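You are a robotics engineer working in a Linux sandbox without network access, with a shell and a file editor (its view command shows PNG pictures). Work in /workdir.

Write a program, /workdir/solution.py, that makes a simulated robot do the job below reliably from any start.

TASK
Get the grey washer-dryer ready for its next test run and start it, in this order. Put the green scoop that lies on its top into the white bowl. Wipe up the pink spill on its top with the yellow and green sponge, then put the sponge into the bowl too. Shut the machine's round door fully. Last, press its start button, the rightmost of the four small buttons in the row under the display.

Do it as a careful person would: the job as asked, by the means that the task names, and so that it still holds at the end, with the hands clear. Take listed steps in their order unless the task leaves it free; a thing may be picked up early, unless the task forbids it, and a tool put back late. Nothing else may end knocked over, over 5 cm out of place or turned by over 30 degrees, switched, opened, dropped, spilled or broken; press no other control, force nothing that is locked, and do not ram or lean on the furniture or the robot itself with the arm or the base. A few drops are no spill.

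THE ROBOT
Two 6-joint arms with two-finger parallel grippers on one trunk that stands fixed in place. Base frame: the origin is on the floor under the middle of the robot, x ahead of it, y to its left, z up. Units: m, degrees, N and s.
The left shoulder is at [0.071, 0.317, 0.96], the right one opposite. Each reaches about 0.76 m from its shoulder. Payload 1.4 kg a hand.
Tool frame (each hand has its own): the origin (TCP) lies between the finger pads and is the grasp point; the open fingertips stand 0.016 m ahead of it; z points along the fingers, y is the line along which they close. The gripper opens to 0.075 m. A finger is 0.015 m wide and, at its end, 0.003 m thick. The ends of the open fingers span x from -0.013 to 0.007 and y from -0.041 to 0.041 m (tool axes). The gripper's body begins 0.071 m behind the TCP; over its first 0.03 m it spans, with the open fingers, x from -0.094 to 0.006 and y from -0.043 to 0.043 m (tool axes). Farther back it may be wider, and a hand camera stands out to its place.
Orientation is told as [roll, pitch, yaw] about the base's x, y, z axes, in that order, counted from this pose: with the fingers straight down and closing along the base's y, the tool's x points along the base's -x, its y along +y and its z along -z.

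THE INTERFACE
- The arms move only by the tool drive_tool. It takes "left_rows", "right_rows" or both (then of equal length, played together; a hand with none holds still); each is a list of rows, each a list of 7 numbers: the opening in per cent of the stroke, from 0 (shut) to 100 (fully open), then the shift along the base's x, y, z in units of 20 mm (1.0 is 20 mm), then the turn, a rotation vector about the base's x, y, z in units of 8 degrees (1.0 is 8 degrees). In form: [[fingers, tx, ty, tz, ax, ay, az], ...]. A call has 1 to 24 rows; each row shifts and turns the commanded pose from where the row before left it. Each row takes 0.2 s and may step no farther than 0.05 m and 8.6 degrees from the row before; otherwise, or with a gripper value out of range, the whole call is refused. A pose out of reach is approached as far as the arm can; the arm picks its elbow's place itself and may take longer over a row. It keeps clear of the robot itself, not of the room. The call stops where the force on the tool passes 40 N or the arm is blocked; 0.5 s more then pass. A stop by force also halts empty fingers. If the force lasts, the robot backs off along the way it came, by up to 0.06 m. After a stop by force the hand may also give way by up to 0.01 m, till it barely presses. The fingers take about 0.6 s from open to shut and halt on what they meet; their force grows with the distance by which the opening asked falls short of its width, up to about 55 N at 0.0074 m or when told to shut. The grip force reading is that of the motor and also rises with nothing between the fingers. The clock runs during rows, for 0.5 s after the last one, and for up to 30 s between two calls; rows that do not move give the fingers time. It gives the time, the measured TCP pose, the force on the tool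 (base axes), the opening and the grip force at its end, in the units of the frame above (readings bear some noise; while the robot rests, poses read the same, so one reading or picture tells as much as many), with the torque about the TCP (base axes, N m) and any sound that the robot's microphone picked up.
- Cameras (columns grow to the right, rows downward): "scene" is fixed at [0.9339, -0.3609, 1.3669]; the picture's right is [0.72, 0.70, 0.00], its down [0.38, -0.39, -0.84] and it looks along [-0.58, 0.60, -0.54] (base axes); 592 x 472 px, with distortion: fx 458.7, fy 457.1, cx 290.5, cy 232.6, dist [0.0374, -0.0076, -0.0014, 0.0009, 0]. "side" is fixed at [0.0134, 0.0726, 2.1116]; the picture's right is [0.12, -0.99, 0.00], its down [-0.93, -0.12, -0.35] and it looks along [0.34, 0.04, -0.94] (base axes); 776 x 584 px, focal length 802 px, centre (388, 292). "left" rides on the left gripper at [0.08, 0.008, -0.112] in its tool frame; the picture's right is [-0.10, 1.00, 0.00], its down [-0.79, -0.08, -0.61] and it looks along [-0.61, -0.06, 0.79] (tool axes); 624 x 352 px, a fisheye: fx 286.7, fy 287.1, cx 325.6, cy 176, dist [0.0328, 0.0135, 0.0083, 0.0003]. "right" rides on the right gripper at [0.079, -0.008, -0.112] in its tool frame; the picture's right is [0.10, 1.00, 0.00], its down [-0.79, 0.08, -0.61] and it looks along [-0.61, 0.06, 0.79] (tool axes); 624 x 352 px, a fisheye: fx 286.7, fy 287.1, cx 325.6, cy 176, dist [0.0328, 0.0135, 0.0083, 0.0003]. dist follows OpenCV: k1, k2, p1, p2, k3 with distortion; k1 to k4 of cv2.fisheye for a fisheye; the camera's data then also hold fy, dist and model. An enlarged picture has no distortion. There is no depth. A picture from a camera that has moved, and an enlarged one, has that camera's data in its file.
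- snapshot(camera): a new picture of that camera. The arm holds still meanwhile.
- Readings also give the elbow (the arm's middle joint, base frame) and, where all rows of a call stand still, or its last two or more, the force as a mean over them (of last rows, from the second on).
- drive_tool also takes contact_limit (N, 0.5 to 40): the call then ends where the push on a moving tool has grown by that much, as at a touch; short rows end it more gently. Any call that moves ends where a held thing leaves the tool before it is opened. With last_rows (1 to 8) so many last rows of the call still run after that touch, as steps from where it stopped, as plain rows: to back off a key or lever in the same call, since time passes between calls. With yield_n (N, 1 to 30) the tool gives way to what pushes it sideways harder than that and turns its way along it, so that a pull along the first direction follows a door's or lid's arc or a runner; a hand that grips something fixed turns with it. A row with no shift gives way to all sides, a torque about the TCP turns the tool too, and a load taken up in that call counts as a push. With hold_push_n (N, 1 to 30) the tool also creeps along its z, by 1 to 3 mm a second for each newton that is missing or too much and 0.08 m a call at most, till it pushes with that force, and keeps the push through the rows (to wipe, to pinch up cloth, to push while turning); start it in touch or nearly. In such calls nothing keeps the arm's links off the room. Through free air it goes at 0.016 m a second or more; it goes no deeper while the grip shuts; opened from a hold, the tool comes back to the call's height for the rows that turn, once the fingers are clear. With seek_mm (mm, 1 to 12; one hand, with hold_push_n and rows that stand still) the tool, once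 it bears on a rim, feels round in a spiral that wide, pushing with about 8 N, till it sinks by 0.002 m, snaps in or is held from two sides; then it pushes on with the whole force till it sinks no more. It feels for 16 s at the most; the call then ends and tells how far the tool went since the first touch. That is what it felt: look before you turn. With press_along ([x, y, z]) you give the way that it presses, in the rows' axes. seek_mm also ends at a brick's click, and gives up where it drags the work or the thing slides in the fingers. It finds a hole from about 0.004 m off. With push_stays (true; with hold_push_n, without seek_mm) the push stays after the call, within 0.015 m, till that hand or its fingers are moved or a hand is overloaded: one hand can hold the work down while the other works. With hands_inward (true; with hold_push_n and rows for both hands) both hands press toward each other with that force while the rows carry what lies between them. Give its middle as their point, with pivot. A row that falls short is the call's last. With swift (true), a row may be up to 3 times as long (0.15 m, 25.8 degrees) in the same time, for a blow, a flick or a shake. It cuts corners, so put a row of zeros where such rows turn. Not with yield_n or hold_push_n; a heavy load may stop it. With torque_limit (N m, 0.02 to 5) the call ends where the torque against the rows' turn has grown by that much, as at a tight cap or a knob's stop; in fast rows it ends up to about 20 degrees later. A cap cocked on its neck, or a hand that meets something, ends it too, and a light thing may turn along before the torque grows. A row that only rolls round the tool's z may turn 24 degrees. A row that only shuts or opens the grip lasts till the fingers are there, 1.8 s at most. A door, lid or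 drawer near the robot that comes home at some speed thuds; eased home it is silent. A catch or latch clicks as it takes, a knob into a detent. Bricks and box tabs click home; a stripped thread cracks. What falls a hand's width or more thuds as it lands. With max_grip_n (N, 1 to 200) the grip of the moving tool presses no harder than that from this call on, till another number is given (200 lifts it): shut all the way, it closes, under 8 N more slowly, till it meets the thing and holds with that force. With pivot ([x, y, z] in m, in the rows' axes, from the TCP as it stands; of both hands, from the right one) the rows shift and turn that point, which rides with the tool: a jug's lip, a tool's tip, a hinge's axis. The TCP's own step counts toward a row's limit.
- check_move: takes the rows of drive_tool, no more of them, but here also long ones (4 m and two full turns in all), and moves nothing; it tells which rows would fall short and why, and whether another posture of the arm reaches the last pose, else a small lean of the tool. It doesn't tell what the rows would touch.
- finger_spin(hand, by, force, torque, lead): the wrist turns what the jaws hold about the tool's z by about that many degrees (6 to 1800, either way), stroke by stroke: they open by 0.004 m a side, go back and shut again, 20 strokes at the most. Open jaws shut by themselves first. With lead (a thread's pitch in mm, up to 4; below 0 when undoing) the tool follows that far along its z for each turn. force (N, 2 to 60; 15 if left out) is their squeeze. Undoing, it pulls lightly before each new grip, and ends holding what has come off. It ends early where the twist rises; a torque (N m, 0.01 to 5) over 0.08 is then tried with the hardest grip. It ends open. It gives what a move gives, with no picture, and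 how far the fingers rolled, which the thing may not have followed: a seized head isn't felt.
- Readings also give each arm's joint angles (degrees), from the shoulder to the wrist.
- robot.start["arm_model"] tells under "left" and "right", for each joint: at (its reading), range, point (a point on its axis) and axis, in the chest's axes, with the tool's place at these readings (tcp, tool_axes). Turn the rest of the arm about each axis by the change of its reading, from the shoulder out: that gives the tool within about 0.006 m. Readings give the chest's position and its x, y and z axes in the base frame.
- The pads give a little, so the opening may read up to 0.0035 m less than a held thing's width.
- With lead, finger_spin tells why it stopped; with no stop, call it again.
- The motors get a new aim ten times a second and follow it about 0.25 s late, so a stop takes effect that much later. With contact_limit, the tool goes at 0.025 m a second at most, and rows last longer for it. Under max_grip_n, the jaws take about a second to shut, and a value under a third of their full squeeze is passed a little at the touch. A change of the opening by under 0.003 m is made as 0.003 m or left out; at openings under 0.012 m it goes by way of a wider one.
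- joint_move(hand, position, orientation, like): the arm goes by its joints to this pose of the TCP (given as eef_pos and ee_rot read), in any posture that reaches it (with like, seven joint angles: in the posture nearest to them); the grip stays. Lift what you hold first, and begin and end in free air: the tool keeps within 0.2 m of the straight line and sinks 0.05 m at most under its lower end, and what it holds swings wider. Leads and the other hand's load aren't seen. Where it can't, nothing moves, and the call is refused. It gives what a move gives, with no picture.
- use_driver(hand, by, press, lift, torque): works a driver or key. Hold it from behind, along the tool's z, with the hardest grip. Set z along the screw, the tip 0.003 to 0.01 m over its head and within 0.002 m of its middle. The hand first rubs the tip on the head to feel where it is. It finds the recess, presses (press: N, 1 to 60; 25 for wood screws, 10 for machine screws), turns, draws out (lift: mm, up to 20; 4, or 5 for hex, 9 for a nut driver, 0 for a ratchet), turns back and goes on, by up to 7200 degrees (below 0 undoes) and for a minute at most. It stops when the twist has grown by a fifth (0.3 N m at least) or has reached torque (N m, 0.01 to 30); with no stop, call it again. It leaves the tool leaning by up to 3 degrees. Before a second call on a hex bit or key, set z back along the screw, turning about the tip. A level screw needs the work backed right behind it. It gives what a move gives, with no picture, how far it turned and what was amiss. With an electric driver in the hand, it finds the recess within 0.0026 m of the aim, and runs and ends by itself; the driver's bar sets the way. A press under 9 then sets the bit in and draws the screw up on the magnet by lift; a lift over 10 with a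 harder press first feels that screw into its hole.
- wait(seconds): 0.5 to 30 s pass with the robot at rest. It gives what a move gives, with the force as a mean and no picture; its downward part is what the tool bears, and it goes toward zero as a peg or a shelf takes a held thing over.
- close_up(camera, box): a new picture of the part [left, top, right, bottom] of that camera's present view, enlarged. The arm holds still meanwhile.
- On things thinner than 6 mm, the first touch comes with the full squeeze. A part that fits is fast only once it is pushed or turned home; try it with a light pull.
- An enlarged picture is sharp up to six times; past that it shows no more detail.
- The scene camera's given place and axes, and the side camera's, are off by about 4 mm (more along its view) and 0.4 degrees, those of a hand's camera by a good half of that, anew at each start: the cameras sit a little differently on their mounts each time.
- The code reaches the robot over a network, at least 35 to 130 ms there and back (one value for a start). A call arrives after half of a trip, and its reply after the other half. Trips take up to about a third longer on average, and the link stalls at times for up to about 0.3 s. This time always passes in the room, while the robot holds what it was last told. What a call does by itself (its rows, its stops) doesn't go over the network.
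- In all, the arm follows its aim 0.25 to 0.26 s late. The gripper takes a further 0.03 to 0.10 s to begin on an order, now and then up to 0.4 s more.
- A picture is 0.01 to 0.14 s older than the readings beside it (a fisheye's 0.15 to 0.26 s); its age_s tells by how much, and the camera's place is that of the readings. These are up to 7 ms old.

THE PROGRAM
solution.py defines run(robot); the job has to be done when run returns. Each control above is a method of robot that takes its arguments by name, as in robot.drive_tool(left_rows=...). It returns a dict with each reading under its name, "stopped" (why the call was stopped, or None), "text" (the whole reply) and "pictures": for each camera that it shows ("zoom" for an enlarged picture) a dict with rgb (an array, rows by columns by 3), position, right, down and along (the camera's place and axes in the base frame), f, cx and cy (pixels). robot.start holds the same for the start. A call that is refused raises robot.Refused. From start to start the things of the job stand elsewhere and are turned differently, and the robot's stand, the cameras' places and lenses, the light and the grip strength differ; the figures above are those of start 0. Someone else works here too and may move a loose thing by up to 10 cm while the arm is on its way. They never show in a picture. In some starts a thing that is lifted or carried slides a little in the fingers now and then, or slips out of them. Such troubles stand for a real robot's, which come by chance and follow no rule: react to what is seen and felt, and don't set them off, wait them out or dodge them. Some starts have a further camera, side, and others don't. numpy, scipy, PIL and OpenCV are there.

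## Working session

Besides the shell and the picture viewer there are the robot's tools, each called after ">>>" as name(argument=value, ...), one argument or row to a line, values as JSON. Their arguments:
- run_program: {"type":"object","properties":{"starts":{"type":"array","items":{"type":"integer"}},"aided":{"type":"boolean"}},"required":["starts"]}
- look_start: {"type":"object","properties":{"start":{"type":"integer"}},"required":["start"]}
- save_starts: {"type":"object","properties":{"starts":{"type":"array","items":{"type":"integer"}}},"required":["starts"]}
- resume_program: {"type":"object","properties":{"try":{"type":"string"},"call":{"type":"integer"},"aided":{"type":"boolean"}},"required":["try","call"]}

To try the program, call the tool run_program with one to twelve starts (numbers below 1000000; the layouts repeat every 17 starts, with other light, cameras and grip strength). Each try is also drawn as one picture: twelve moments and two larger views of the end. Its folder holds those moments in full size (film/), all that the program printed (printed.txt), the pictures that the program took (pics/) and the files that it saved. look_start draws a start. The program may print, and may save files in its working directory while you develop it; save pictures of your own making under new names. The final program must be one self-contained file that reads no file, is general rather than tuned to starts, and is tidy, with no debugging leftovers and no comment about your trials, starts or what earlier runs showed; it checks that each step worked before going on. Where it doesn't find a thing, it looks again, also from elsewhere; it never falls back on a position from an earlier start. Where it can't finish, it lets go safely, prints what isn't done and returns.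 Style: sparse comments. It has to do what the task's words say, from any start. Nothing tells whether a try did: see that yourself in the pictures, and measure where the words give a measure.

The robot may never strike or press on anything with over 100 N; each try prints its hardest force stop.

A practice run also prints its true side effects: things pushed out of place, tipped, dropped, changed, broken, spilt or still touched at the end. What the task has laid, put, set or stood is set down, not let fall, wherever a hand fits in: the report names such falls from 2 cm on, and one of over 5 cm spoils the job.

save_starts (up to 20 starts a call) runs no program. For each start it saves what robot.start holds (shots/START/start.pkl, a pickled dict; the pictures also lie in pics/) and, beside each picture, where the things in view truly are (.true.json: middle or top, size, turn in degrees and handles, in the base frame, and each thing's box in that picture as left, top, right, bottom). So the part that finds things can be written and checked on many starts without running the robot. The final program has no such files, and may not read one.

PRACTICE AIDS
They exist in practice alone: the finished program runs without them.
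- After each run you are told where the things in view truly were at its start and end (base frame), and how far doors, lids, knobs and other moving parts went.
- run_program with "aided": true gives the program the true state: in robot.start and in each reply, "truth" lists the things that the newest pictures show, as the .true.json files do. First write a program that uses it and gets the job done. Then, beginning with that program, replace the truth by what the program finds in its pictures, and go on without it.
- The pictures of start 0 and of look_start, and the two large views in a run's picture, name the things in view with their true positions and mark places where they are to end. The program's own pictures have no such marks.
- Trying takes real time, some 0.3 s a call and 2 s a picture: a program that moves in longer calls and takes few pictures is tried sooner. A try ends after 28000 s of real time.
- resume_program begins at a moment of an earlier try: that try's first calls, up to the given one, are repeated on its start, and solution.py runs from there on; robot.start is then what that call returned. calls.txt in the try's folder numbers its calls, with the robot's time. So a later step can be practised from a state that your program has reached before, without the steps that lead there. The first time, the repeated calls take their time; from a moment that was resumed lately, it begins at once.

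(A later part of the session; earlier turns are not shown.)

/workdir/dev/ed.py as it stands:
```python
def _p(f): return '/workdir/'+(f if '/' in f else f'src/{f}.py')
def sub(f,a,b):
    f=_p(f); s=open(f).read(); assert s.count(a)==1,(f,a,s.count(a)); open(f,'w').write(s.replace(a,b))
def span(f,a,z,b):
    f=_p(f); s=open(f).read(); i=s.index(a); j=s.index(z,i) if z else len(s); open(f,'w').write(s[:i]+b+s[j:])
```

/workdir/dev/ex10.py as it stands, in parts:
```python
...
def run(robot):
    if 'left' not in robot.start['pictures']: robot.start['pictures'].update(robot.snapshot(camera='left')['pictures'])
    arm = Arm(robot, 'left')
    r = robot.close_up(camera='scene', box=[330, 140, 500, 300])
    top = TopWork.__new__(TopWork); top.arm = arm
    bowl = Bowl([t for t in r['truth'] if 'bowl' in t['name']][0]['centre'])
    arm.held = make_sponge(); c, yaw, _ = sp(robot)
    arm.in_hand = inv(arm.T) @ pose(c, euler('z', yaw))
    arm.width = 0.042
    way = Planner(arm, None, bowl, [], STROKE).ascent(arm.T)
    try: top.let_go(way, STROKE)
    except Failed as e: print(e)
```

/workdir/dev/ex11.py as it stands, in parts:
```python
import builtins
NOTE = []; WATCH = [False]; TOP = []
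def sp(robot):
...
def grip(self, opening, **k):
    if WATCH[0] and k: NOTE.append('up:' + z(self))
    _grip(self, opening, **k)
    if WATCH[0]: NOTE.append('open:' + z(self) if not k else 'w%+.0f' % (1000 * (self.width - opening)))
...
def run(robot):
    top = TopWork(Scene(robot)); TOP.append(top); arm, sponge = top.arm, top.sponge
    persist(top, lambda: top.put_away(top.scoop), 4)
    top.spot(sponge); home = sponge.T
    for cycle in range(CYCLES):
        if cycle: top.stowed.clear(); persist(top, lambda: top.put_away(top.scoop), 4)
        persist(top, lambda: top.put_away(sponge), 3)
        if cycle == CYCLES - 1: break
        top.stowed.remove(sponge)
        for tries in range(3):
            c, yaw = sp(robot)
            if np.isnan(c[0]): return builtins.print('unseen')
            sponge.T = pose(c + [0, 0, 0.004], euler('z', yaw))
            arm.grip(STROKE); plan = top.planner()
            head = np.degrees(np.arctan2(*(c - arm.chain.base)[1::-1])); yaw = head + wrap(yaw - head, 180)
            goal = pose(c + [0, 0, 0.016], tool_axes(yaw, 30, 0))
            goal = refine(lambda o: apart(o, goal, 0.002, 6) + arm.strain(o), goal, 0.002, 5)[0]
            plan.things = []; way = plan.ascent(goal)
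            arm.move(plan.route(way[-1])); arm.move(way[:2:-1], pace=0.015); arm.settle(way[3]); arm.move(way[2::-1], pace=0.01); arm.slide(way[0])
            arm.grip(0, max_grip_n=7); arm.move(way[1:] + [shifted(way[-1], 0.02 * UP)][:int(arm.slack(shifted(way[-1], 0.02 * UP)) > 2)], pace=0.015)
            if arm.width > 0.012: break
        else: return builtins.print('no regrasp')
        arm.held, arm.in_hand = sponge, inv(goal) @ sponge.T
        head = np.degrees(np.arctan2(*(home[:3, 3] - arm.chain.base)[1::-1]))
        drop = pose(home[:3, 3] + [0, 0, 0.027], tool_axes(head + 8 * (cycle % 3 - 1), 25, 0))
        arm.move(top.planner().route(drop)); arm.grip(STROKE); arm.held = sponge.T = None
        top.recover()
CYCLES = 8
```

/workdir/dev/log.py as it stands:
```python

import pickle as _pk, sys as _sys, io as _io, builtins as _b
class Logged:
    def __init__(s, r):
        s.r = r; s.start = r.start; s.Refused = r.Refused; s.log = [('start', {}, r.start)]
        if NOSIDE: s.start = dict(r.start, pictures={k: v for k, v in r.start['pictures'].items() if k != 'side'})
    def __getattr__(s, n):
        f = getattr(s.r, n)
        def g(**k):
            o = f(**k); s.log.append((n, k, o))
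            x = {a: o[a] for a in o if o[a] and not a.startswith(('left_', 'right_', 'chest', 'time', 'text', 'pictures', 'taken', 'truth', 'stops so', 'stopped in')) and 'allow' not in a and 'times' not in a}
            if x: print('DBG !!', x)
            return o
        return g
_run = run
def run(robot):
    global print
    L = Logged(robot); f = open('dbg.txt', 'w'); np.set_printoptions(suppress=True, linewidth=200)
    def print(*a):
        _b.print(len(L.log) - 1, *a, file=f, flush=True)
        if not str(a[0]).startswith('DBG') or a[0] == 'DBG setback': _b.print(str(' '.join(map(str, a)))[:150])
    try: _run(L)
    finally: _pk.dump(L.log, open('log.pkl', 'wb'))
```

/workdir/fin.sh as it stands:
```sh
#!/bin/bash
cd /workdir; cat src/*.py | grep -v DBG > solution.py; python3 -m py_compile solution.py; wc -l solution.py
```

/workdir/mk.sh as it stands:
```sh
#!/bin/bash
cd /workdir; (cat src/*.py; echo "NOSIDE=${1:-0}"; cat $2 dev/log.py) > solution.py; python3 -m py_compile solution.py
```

>>> resume_program(
  try="041_start413",
  call=115,
  aided=true,
)

```text
start 413: the program ran to its end; ended at 182 s after 12 calls; force stops 0; side effects: sponge is still touched; picture: runs/053_start413/film.png
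truly, at the start (base frame, m): powder scoop middle [0.581, 0.51, 0.866], turned -45.0 degrees; weighing bowl middle [0.556, 0.337, 0.902], turned -45.0 degrees; sponge middle [0.322, 0.528, 0.868]; grey washer-dryer door middle [0.267, 0.228, 0.552], turned to 25.0 degrees (shut 0.0, open 135.0); grey washer-dryer start button middle [0.369, 0.249, 0.784], slid to -0.0 (shut 0.0, open 0.002); grey washer-dryer power button middle [0.209, 0.408, 0.817], slid to -0.0 (shut 0.0, open 0.002); grey washer-dryer program dial middle [0.241, 0.363, 0.797], turned to 45.0 degrees (shut 0.0, open 315.0); grey washer-dryer delay button middle [0.297, 0.321, 0.784], slid to -0.0 (shut 0.0, open 0.002); grey washer-dryer rinse plus button middle [0.321, 0.297, 0.784], slid to -0.0 (shut 0.0, open 0.002); masking tape strip middle [0.33, 0.289, 0.831], turned -45.0 degrees; grey washer-dryer prewash button middle [0.345, 0.273, 0.784], slid to -0.0 (shut 0.0, open 0.002)
truly, at the end (base frame, m): powder scoop middle [0.554, 0.34, 0.87], turned 4.0 degrees; weighing bowl middle [0.556, 0.337, 0.902], turned -45.0 degrees; sponge middle [0.567, 0.338, 0.933]; grey washer-dryer door middle [0.267, 0.228, 0.552], turned to 25.0 degrees (shut 0.0, open 135.0); grey washer-dryer start button middle [0.369, 0.249, 0.784], slid to -0.0 (shut 0.0, open 0.002); grey washer-dryer drum light button middle [0.456, 0.162, 0.814], slid to -0.0 (shut 0.0, open 0.002); grey washer-dryer spin dial middle [0.416, 0.192, 0.796], turned to 30.0 degrees (shut -90.0, open 90.0); masking tape strip middle [0.33, 0.289, 0.831], turned -45.0 degrees; grey washer-dryer prewash button middle [0.345, 0.273, 0.784], slid to -0.0 (shut 0.0, open 0.002); grey washer-dryer rinse plus button middle [0.321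, 0.297, 0.784], slid to -0.0 (shut 0.0, open 0.002); grey washer-dryer delay button middle [0.297, 0.321, 0.784], slid to -0.0 (shut 0.0, open 0.002); grey washer-dryer program dial middle [0.241, 0.363, 0.797], turned to 45.0 degrees (shut 0.0, open 315.0); grey washer-dryer drum middle [0.576, 0.526, 0.557], turned to 0.0 degrees (shut 0.0, open 360.0)
truly, parts that move: grey washer-dryer door turns from 0 (shut) to 135 (open) degrees: 25 at the start, 25 to 25 on the way, 25 at the end; grey washer-dryer start button slides from 0 (shut) to 2 (open) mm: -0 at the start, -0 to -0 on the way, -0 at the end; grey washer-dryer power button slides from 0 (shut) to 2 (open) mm: -0 at the start, -0 to -0 on the way, -0 at the end; grey washer-dryer program dial turns from 0 (shut) to 315 (open) degrees: 45 at the start, 45 to 45 on the way, 45 at the end; grey washer-dryer delay button slides from 0 (shut) to 2 (open) mm: -0 at the start, -0 to -0 on the way, -0 at the end; grey washer-dryer rinse plus button slides from 0 (shut) to 2 (open) mm: -0 at the start, -0 to -0 on the way, -0 at the end; grey washer-dryer prewash button slides from 0 (shut) to 2 (open) mm: -0 at the start, -0 to -0 on the way, -0 at the end; grey washer-dryer drum light button slides from 0 (shut) to 2 (open) mm: -0 at the start, -0 to -0 on the way, -0 at the end
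0.061 [0.563 0.337 0.898] ([0.565, 0.337, 0.898], 18, 0.918) -> 0.0609 ([0.563, 0.338, 0.895], 16, 0.921) [1.5 0.2 1.5]
0.0422 [0.567 0.338 0.938] ([0.566, 0.337, 0.93], 16, 0.953) -> 0.0571 ([0.567, 0.338, 0.933], 16, 0.955) [ 2.5 -0.1 -0.8]
the sponge came up with the fingers
```

```bash
cd /workdir && sed -i 's/FIRST = True/FIRST = False/; s/^    way = Planner/    arm.width = 0.042\n    way = Planner/' dev/ex10.py && ./mk.sh 0 dev/ex10.py
```

```text
(no output)
```

>>> resume_program(
  try="041_start426",
  call=120,
  aided=true,
)

```text
start 426: the program ran to its end; ended at 215 s after 23 calls; force stops 0; side effects: none; picture: runs/054_start426/film.png
truly, at the start (base frame, m): powder scoop middle [0.687, 0.474, 0.866], turned -45.0 degrees; weighing bowl middle [0.662, 0.301, 0.902], turned -45.0 degrees; sponge middle [0.429, 0.492, 0.868]; grey washer-dryer door middle [0.373, 0.192, 0.552], turned to 25.0 degrees (shut 0.0, open 135.0); grey washer-dryer start button middle [0.475, 0.213, 0.784], slid to -0.0 (shut 0.0, open 0.002); grey washer-dryer power button middle [0.315, 0.373, 0.817], slid to -0.0 (shut 0.0, open 0.002); grey washer-dryer program dial middle [0.347, 0.327, 0.797], turned to 45.0 degrees (shut 0.0, open 315.0); grey washer-dryer delay button middle [0.403, 0.285, 0.784], slid to -0.0 (shut 0.0, open 0.002); slim washer temperature dial middle [-0.113, 0.846, 0.762], turned to 30.0 degrees (shut -90.0, open 90.0); grey washer-dryer rinse plus button middle [0.427, 0.261, 0.784], slid to -0.0 (shut 0.0, open 0.002); masking tape strip middle [0.436, 0.254, 0.831], turned -45.0 degrees
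truly, at the end (base frame, m): powder scoop middle [0.661, 0.288, 0.864], turned 25.0 degrees; weighing bowl middle [0.662, 0.301, 0.902], turned -45.0 degrees; sponge middle [0.671, 0.312, 0.89]; grey washer-dryer door middle [0.373, 0.192, 0.552], turned to 25.0 degrees (shut 0.0, open 135.0); grey washer-dryer start button middle [0.475, 0.213, 0.784], slid to -0.0 (shut 0.0, open 0.002); grey washer-dryer drum light button middle [0.562, 0.126, 0.814], slid to -0.0 (shut 0.0, open 0.002); masking tape strip middle [0.436, 0.254, 0.831], turned -45.0 degrees; grey washer-dryer spin dial middle [0.522, 0.157, 0.796], turned to 30.0 degrees (shut -90.0, open 90.0); grey washer-dryer prewash button middle [0.451, 0.237, 0.784], slid to -0.0 (shut 0.0, open 0.002); grey washer-dryer rinse plus button middle [0.427, 0.261, 0.784], slid to -0.0 (shut 0.0, open 0.002); grey washer-dryer delay button middle [0.403, 0.285, 0.784], slid to -0.0 (shut 0.0, open 0.002); grey washer-dryer program dial middle [0.347, 0.327, 0.797], turned to 45.0 degrees (shut 0.0, open 315.0)
truly, parts that move: grey washer-dryer door turns from 0 (shut) to 135 (open) degrees: 25 at the start, 25 to 25 on the way, 25 at the end; grey washer-dryer start button slides from 0 (shut) to 2 (open) mm: -0 at the start, -0 to -0 on the way, -0 at the end; grey washer-dryer power button slides from 0 (shut) to 2 (open) mm: -0 at the start, -0 to -0 on the way, -0 at the end; grey washer-dryer program dial turns from 0 (shut) to 315 (open) degrees: 45 at the start, 45 to 45 on the way, 45 at the end; grey washer-dryer delay button slides from 0 (shut) to 2 (open) mm: -0 at the start, -0 to -0 on the way, -0 at the end; slim washer temperature dial turns from -90 (shut) to 90 (open) degrees: 30 at the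 start, 30 to 30 on the way, 30 at the end; grey washer-dryer rinse plus button slides from 0 (shut) to 2 (open) mm: -0 at the start, -0 to -0 on the way, -0 at the end; grey washer-dryer drum light button slides from 0 (shut) to 2 (open) mm: -0 at the start, -0 to -0 on the way, -0 at the end
0.075 [0.666 0.306 0.904] ([0.672, 0.307, 0.888], 2, 0.919) -> 0.0746 ([0.672, 0.307, 0.888], 3, 0.919) [-5.4  0.9 -0.4]
0.042 [0.665 0.306 0.942] ([0.671, 0.312, 0.89], 20, 0.92) -> 0.0406 ([0.671, 0.312, 0.89], 20, 0.92) [9.  0.1 0.4]
0.075 [0.665 0.306 0.942] ([0.671, 0.312, 0.89], 20, 0.92) -> 0.0746 ([0.671, 0.312, 0.89], 20, 0.92) [7.8 0.1 1.3]
0.042 [0.666 0.306 0.966] ([0.671, 0.312, 0.89], 20, 0.92) -> 0.0406 ([0.671, 0.312, 0.89], 20, 0.92) [-0.6 -0.5 -1.6]
0.075 [0.666 0.306 0.966] ([0.671, 0.312, 0.89], 20, 0.92) -> 0.0746 ([0.671, 0.312, 0.89], 20, 0.92) [5.6 0.  1.5]
```

```bash
cd /workdir/dev && python3 - <<'E'
from ed import *
sub('dev/ex11.py',"    if WATCH[0] and k:","    if WATCH[0] and FORCE: opening = FORCE.pop(); NOTE.append('FORCED')\n    if WATCH[0] and k:")
sub('dev/ex11.py',"NOTE = [];","NOTE = []; FORCE = [];")
sub('dev/ex11.py',"        if cycle: top","        if cycle == 4: FORCE.append(0.061)\n        if cycle: top")
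sub('dev/ex11.py',"CYCLES = 8","CYCLES = 6")
E
cd .. && ./mk.sh 0 dev/ex11.py
```

```text
(no output)
```

>>> run_program(
  starts=[413,426,420,412],
  aided=true,
)

```text
start 413: the program ran to its end; ended at 850 s after 596 calls; force stops 0; side effects: sponge was laid on the spill, not wiped over it; picture: runs/055_start413/film.png
truly, at the start (base frame, m): powder scoop middle [0.581, 0.51, 0.866], turned -45.0 degrees; weighing bowl middle [0.556, 0.337, 0.902], turned -45.0 degrees; sponge middle [0.322, 0.528, 0.868]; grey washer-dryer door middle [0.267, 0.228, 0.552], turned to 25.0 degrees (shut 0.0, open 135.0); grey washer-dryer start button middle [0.369, 0.249, 0.784], slid to -0.0 (shut 0.0, open 0.002); grey washer-dryer power button middle [0.209, 0.408, 0.817], slid to -0.0 (shut 0.0, open 0.002); grey washer-dryer program dial middle [0.241, 0.363, 0.797], turned to 45.0 degrees (shut 0.0, open 315.0); grey washer-dryer delay button middle [0.297, 0.321, 0.784], slid to -0.0 (shut 0.0, open 0.002); grey washer-dryer rinse plus button middle [0.321, 0.297, 0.784], slid to -0.0 (shut 0.0, open 0.002); masking tape strip middle [0.33, 0.289, 0.831], turned -45.0 degrees; grey washer-dryer prewash button middle [0.345, 0.273, 0.784], slid to -0.0 (shut 0.0, open 0.002)
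truly, at the end (base frame, m): powder scoop middle [0.55, 0.36, 0.871], turned 11.0 degrees; weighing bowl middle [0.555, 0.337, 0.902], turned -45.0 degrees; sponge middle [0.553, 0.323, 0.89]; grey washer-dryer door middle [0.267, 0.228, 0.552], turned to 25.0 degrees (shut 0.0, open 135.0); grey washer-dryer start button middle [0.369, 0.249, 0.784], slid to -0.0 (shut 0.0, open 0.002); grey washer-dryer drum light button middle [0.456, 0.162, 0.814], slid to -0.0 (shut 0.0, open 0.002); masking tape strip middle [0.33, 0.289, 0.831], turned -45.0 degrees; grey washer-dryer spin dial middle [0.416, 0.192, 0.796], turned to 30.0 degrees (shut -90.0, open 90.0); grey washer-dryer prewash button middle [0.345, 0.273, 0.784], slid to -0.0 (shut 0.0, open 0.002); grey washer-dryer rinse plus button middle [0.321, 0.297, 0.784], slid to -0.0 (shut 0.0, open 0.002); grey washer-dryer delay button middle [0.297, 0.321, 0.784], slid to -0.0 (shut 0.0, open 0.002); grey washer-dryer program dial middle [0.241, 0.363, 0.797], turned to 45.0 degrees (shut 0.0, open 315.0); grey washer-dryer power button middle [0.209, 0.408, 0.817], slid to -0.0 (shut 0.0, open 0.002)
truly, parts that move: grey washer-dryer door turns from 0 (shut) to 135 (open) degrees: 25 at the start, 25 to 25 on the way, 25 at the end; grey washer-dryer start button slides from 0 (shut) to 2 (open) mm: -0 at the start, -0 to -0 on the way, -0 at the end; grey washer-dryer power button slides from 0 (shut) to 2 (open) mm: -0 at the start, -0 to -0 on the way, -0 at the end; grey washer-dryer program dial turns from 0 (shut) to 315 (open) degrees: 45 at the start, 45 to 45 on the way, 45 at the end; grey washer-dryer delay button slides from 0 (shut) to 2 (open) mm: -0 at the start, -0 to -0 on the way, -0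 at the end; grey washer-dryer rinse plus button slides from 0 (shut) to 2 (open) mm: -0 at the start, -0 to -0 on the way, -0 at the end; grey washer-dryer prewash button slides from 0 (shut) to 2 (open) mm: -0 at the start, -0 to -0 on the way, -0 at the end; slim washer power button slides from 0 (shut) to 2 (open) mm: -0 at the start, -0 to -0 on the way, -0 at the end
g42 open:39 up:39 w-1 open:39 up:39 w-1 open:39 top:39
g42 open:37 up:37 w-1 open:37 up:37 w-1 open:37 top:37
g42 open:36 up:55 w+7 open:36 up:36 w-1 open:36 top:36
g43 open:37 up:37 w-1 open:37 up:37 w+1 open:37 top:37
g42 FORCED open:37 up:63 w+11
Trying again: the sponge came up with the fingers
g32 open:37 up:37 w+1 open:37 up:37 w+1 open:37 top:37
g42 open:47 up:38 w+0 open:38 up:38 w-1 open:38 top:38

start 426: the program ran to its end; ended at 782 s after 584 calls; force stops 0; side effects: none; picture: runs/055_start426/film.png
truly, at the start (base frame, m): powder scoop middle [0.687, 0.474, 0.866], turned -45.0 degrees; weighing bowl middle [0.662, 0.301, 0.902], turned -45.0 degrees; sponge middle [0.429, 0.492, 0.868]; grey washer-dryer door middle [0.373, 0.192, 0.552], turned to 25.0 degrees (shut 0.0, open 135.0); grey washer-dryer start button middle [0.475, 0.213, 0.784], slid to -0.0 (shut 0.0, open 0.002); grey washer-dryer power button middle [0.315, 0.373, 0.817], slid to -0.0 (shut 0.0, open 0.002); grey washer-dryer program dial middle [0.347, 0.327, 0.797], turned to 45.0 degrees (shut 0.0, open 315.0); grey washer-dryer delay button middle [0.403, 0.285, 0.784], slid to -0.0 (shut 0.0, open 0.002); slim washer temperature dial middle [-0.113, 0.846, 0.762], turned to 30.0 degrees (shut -90.0, open 90.0); grey washer-dryer rinse plus button middle [0.427, 0.261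, 0.784], slid to -0.0 (shut 0.0, open 0.002); masking tape strip middle [0.436, 0.254, 0.831], turned -45.0 degrees
truly, at the end (base frame, m): powder scoop middle [0.664, 0.276, 0.869], turned 22.0 degrees; weighing bowl middle [0.654, 0.303, 0.902], turned -50.0 degrees; sponge middle [0.659, 0.317, 0.889]; grey washer-dryer door middle [0.373, 0.192, 0.552], turned to 25.0 degrees (shut 0.0, open 135.0); grey washer-dryer start button middle [0.475, 0.213, 0.784], slid to -0.0 (shut 0.0, open 0.002); grey washer-dryer drum light button middle [0.562, 0.126, 0.814], slid to -0.0 (shut 0.0, open 0.002); masking tape strip middle [0.436, 0.254, 0.831], turned -45.0 degrees; grey washer-dryer spin dial middle [0.522, 0.157, 0.796], turned to 30.0 degrees (shut -90.0, open 90.0); grey washer-dryer prewash button middle [0.451, 0.237, 0.784], slid to -0.0 (shut 0.0, open 0.002); grey washer-dryer rinse plus button middle [0.427, 0.261, 0.784], slid to -0.0 (shut 0.0, open 0.002); grey washer-dryer delay button middle [0.403, 0.285, 0.784], slid to -0.0 (shut 0.0, open 0.002); grey washer-dryer program dial middle [0.347, 0.327, 0.797], turned to 45.0 degrees (shut 0.0, open 315.0); grey washer-dryer power button middle [0.315, 0.373, 0.817], slid to -0.0 (shut 0.0, open 0.002)
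truly, parts that move: grey washer-dryer door turns from 0 (shut) to 135 (open) degrees: 25 at the start, 25 to 25 on the way, 25 at the end; grey washer-dryer start button slides from 0 (shut) to 2 (open) mm: -0 at the start, -0 to -0 on the way, -0 at the end; grey washer-dryer power button slides from 0 (shut) to 2 (open) mm: -0 at the start, -0 to -0 on the way, -0 at the end; grey washer-dryer program dial turns from 0 (shut) to 315 (open) degrees: 45 at the start, 45 to 45 on the way, 45 at the end; grey washer-dryer delay button slides from 0 (shut) to 2 (open) mm: -0 at the start, -0 to -0 on the way, -0 at the end; slim washer temperature dial turns from -90 (shut) to 90 (open) degrees: 30 at the start, 30 to 30 on the way, 30 at the end; grey washer-dryer rinse plus button slides from 0 (shut) to 2 (open) mm: -0 at the start, -0 to -0 on the way, -0 at the end; slim washer power button slides from 0 (shut) to 2 (open) mm: -0 at the start, -0 to -0 on the way, -0 at the end
g40 open:39 up:34 w+1 open:34 up:34 w+1 open:34 top:34
g41 open:40 up:35 w+0 open:35 up:35 w+0 open:35 top:35
g27 open:53 up:56 w+0 open:40 up:40 w+0 open:40 top:40
g27 open:53 up:53 w-2 open:52 up:37 w+1 open:37 top:37
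g42 FORCED open:44 up:72 w+12
Trying again: the sponge came up with the fingers
g40 open:37 up:36 w+1 open:36 up:36 w-1 open:36 top:36
g27 open:37 up:37 w+0 open:37 up:37 w+1 open:37 top:37

start 420: the program ran to its end; ended at 814 s after 575 calls; force stops 0; side effects: sponge was laid on the spill, not wiped over it; picture: runs/055_start420/film.png
truly, at the start (base frame, m): powder scoop middle [0.581, 0.51, 0.866], turned -45.0 degrees; weighing bowl middle [0.556, 0.337, 0.902], turned -45.0 degrees; sponge middle [0.322, 0.528, 0.868]; grey washer-dryer door middle [0.267, 0.228, 0.552], turned to 25.0 degrees (shut 0.0, open 135.0); grey washer-dryer start button middle [0.369, 0.249, 0.784], slid to -0.0 (shut 0.0, open 0.002); grey washer-dryer power button middle [0.209, 0.408, 0.817], slid to -0.0 (shut 0.0, open 0.002); grey washer-dryer program dial middle [0.241, 0.363, 0.797], turned to 45.0 degrees (shut 0.0, open 315.0); grey washer-dryer delay button middle [0.297, 0.321, 0.784], slid to -0.0 (shut 0.0, open 0.002); grey washer-dryer rinse plus button middle [0.321, 0.297, 0.784], slid to -0.0 (shut 0.0, open 0.002); masking tape strip middle [0.33, 0.289, 0.831], turned -45.0 degrees; grey washer-dryer prewash button middle [0.345, 0.273, 0.784], slid to -0.0 (shut 0.0, open 0.002)
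truly, at the end (base frame, m): powder scoop middle [0.555, 0.309, 0.871], turned -3.0 degrees; weighing bowl middle [0.555, 0.334, 0.902], turned -44.0 degrees; sponge middle [0.554, 0.346, 0.889]; grey washer-dryer door middle [0.267, 0.228, 0.552], turned to 25.0 degrees (shut 0.0, open 135.0); grey washer-dryer start button middle [0.369, 0.249, 0.784], slid to -0.0 (shut 0.0, open 0.002); grey washer-dryer drum light button middle [0.456, 0.162, 0.814], slid to -0.0 (shut 0.0, open 0.002); masking tape strip middle [0.33, 0.289, 0.831], turned -45.0 degrees; grey washer-dryer spin dial middle [0.416, 0.192, 0.796], turned to 30.0 degrees (shut -90.0, open 90.0); grey washer-dryer prewash button middle [0.345, 0.273, 0.784], slid to -0.0 (shut 0.0, open 0.002); grey washer-dryer rinse plus button middle [0.321, 0.297, 0.784], slid to -0.0 (shut 0.0, open 0.002); grey washer-dryer delay button middle [0.297, 0.321, 0.784], slid to -0.0 (shut 0.0, open 0.002); grey washer-dryer program dial middle [0.241, 0.363, 0.797], turned to 45.0 degrees (shut 0.0, open 315.0); grey washer-dryer power button middle [0.209, 0.408, 0.817], slid to -0.0 (shut 0.0, open 0.002)
truly, parts that move: grey washer-dryer door turns from 0 (shut) to 135 (open) degrees: 25 at the start, 25 to 25 on the way, 25 at the end; grey washer-dryer start button slides from 0 (shut) to 2 (open) mm: -0 at the start, -0 to -0 on the way, -0 at the end; grey washer-dryer power button slides from 0 (shut) to 2 (open) mm: -0 at the start, -0 to -0 on the way, -0 at the end; grey washer-dryer program dial turns from 0 (shut) to 315 (open) degrees: 45 at the start, 45 to 45 on the way, 45 at the end; grey washer-dryer delay button slides from 0 (shut) to 2 (open) mm: -0 at the start, -0 to -0 on the way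, -0 at the end; grey washer-dryer rinse plus button slides from 0 (shut) to 2 (open) mm: -0 at the start, -0 to -0 on the way, -0 at the end; grey washer-dryer prewash button slides from 0 (shut) to 2 (open) mm: -0 at the start, -0 to -0 on the way, -0 at the end; slim washer power button slides from 0 (shut) to 2 (open) mm: -0 at the start, -0 to -0 on the way, -0 at the end
Trying again: the scoop is not where it was
g42 open:38 up:38 w-0 open:38 up:38 w-1 open:38 top:38
g26 open:37 up:37 w+0 open:37 up:37 w+1 open:37 top:37
g27 open:55 up:55 open:55 up:55 w-1 open:55 top:55
g27 open:54 up:54 open:54 up:54 w-2 open:54 top:54
g27 FORCED open:52 up:52 w-1 open:51 up:51 w+0 open:51 top:51
g27 open:37 up:37 w+0 open:37 up:37 w+0 open:37 top:37

start 412: the program ran to its end; ended at 765 s after 565 calls; force stops 0; side effects: sponge was laid on the spill, not wiped over it; picture: runs/055_start412/film.png
truly, at the start (base frame, m): powder scoop middle [0.651, 0.51, 0.866], turned -45.0 degrees; weighing bowl middle [0.626, 0.337, 0.902], turned -45.0 degrees; sponge middle [0.386, 0.563, 0.868]; grey washer-dryer door middle [0.338, 0.228, 0.552], turned to 25.0 degrees (shut 0.0, open 135.0); grey washer-dryer start button middle [0.44, 0.249, 0.784], slid to -0.0 (shut 0.0, open 0.002); grey washer-dryer program dial middle [0.312, 0.363, 0.797], turned to 45.0 degrees (shut 0.0, open 315.0); grey washer-dryer delay button middle [0.367, 0.321, 0.784], slid to -0.0 (shut 0.0, open 0.002); grey washer-dryer rinse plus button middle [0.392, 0.297, 0.784], slid to -0.0 (shut 0.0, open 0.002); masking tape strip middle [0.401, 0.289, 0.831], turned -45.0 degrees; grey washer-dryer prewash button middle [0.416, 0.273, 0.784], slid to -0.0 (shut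 0.0, open 0.002); slim washer temperature dial middle [-0.149, 0.881, 0.762], turned to 30.0 degrees (shut -90.0, open 90.0)
truly, at the end (base frame, m): powder scoop middle [0.621, 0.353, 0.865], turned 1.0 degrees; weighing bowl middle [0.626, 0.337, 0.902], turned -45.0 degrees; sponge middle [0.634, 0.334, 0.889]; grey washer-dryer door middle [0.338, 0.228, 0.552], turned to 25.0 degrees (shut 0.0, open 135.0); grey washer-dryer start button middle [0.44, 0.249, 0.784], slid to -0.0 (shut 0.0, open 0.002); grey washer-dryer drum light button middle [0.527, 0.162, 0.814], slid to -0.0 (shut 0.0, open 0.002); masking tape strip middle [0.401, 0.289, 0.831], turned -45.0 degrees; grey washer-dryer spin dial middle [0.486, 0.192, 0.796], turned to 30.0 degrees (shut -90.0, open 90.0); grey washer-dryer prewash button middle [0.416, 0.273, 0.784], slid to -0.0 (shut 0.0, open 0.002); grey washer-dryer rinse plus button middle [0.392, 0.297, 0.784], slid to -0.0 (shut 0.0, open 0.002); grey washer-dryer delay button middle [0.367, 0.321, 0.784], slid to -0.0 (shut 0.0, open 0.002); grey washer-dryer program dial middle [0.312, 0.363, 0.797], turned to 45.0 degrees (shut 0.0, open 315.0)
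truly, parts that move: grey washer-dryer door turns from 0 (shut) to 135 (open) degrees: 25 at the start, 25 to 25 on the way, 25 at the end; grey washer-dryer start button slides from 0 (shut) to 2 (open) mm: -0 at the start, -0 to -0 on the way, -0 at the end; grey washer-dryer program dial turns from 0 (shut) to 315 (open) degrees: 45 at the start, 45 to 45 on the way, 45 at the end; grey washer-dryer delay button slides from 0 (shut) to 2 (open) mm: -0 at the start, -0 to -0 on the way, -0 at the end; grey washer-dryer rinse plus button slides from 0 (shut) to 2 (open) mm: -0 at the start, -0 to -0 on the way, -0 at the end; grey washer-dryer prewash button slides from 0 (shut) to 2 (open) mm: -0 at the start, -0 to -0 on the way, -0 at the end; slim washer temperature dial turns from -90 (shut) to 90 (open) degrees: 30 at the start, 30 to 30 on the way, 30 at the end; grey washer-dryer power button slides from 0 (shut) to 2 (open) mm: -0 at the start, -0 to -0 on the way, -0 at the end
g41 open:37 up:37 w+0 open:37 up:37 w+0 open:37 top:37
g38 open:36 up:36 w+0 open:36 up:36 w+0 open:36 top:36
g38 open:36 up:36 w+1 open:36 up:36 w+1 open:36 top:36
g42 open:36 up:36 w-0 open:36 up:36 w-0 open:36 top:36
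g40 FORCED open:40 up:73 w+14
Trying again: the sponge came up with the fingers
g37 open:36 up:36 w+1 open:36 up:36 w-1 open:36 top:36
g36 open:36 up:37 w-1 open:37 up:37 w-1 open:37 top:37
```

```bash
cd /workdir && ./fin.sh && cp solution.py final_v7.py && rm -rf src_v7 && cp -r src src_v7; awk 'length>120' solution.py; python3 -m pyflakes solution.py 2>&1 | head; ls -d runs/*start15 runs/*start32 runs/*start49 runs/*start202 shots/15 shots/32 shots/49 shots/100 2>&1; ls -R shots/15 shots/32 shots/49 shots/100 runs/011_start32 runs/023_start202 2>&1 | head -40; cat runs/011_start32/printed.txt runs/011_start32/calls.txt runs/023_start202/printed.txt 2>&1 | head -20
```

```text
1530 solution.py
python3.13: No module named pyflakes
ls: cannot access 'runs/*start15': No such file or directory
ls: cannot access 'runs/*start49': No such file or directory
ls: cannot access 'runs/*start202': No such file or directory
ls: cannot access 'shots/15': No such file or directory
runs/011_start32
shots/100
shots/32
shots/49
ls: cannot access 'shots/15': No such file or directory
ls: cannot access 'runs/023_start202': No such file or directory
runs/011_start32:
calls.txt
dbg.txt
film
film.png
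log.pkl
pics
printed.txt
solution.py

runs/011_start32/film:
00_0s.png
01_23s.png
02_42s.png
03_59s.png
04_77s.png
05_98s.png
06_112s.png
07_142s.png
08_171s.png
09_210s.png
10_246s.png
11_279s.png

runs/011_start32/pics:
000_left.json
000_left.png
000_right.json
000_right.png
000_scene.json
000_scene.png
000_side.json
000_side.png
001_left.json
001_left.png
002_zoom.json
002_zoom.png
003_zoom.json
1 2.5 s snapshot
2 2.7 s close_up
3 2.8 s close_up
4 9.9 s drive_tool
5 11.7 s drive_tool
6 11.8 s snapshot
7 12.0 s close_up
8 12.1 s close_up
9 17.8 s drive_tool
10 17.9 s snapshot
11 19.4 s drive_tool
12 20.4 s drive_tool
13 20.5 s snapshot
14 22.3 s drive_tool
15 23.5 s drive_tool
16 24.5 s drive_tool
17 25.5 s drive_tool
18 25.6 s snapshot
19 27.3 s drive_tool
20 28.3 s drive_tool
```

>>> look_start(
  start=525,
)

```text
time: 0.0
left_eef_pos: [0.1872, 0.6248, 0.8821]
left_ee_rot: [-0.4, 0.8, 0.0]
left_contact_force: [0.6, 0.0, 0.1]
left_ft_torque: [0.01, 0.02, 0.01]
left_width: 0.0749
left_finger_force: 0.1
left_joint angles: [-62.0, 24.7, 0.0, 97.1, 58.9, 90.5, -62.0]
left_elbow: [0.1213, 0.4152, 1.2]
right_eef_pos: [0.3977, -0.2993, 0.8843]
right_ee_rot: [0.4, -0.2, 0.2]
right_contact_force: [-0.7, -0.9, 0.3]
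right_ft_torque: [-0.01, 0.03, 0.01]
right_width: 0.0749
right_finger_force: 0.0
right_joint angles: [-0.1, 26.8, 0.0, 93.3, 59.7, 89.6, -0.2]
right_elbow: [0.1991, -0.3001, 1.196]
chest position: [0.0001, -0.0001, 0.96]
chest axes: [[1.0, 0.0, 0.0], [0.0, 1.0, 0.0], [0.0, 0.0, 1.0]]
pictures: runs/056_start525/pics/000_scene.png, runs/056_start525/pics/000_right.png, runs/056_start525/pics/000_left.png, runs/056_start525/pics/000_side.png
```

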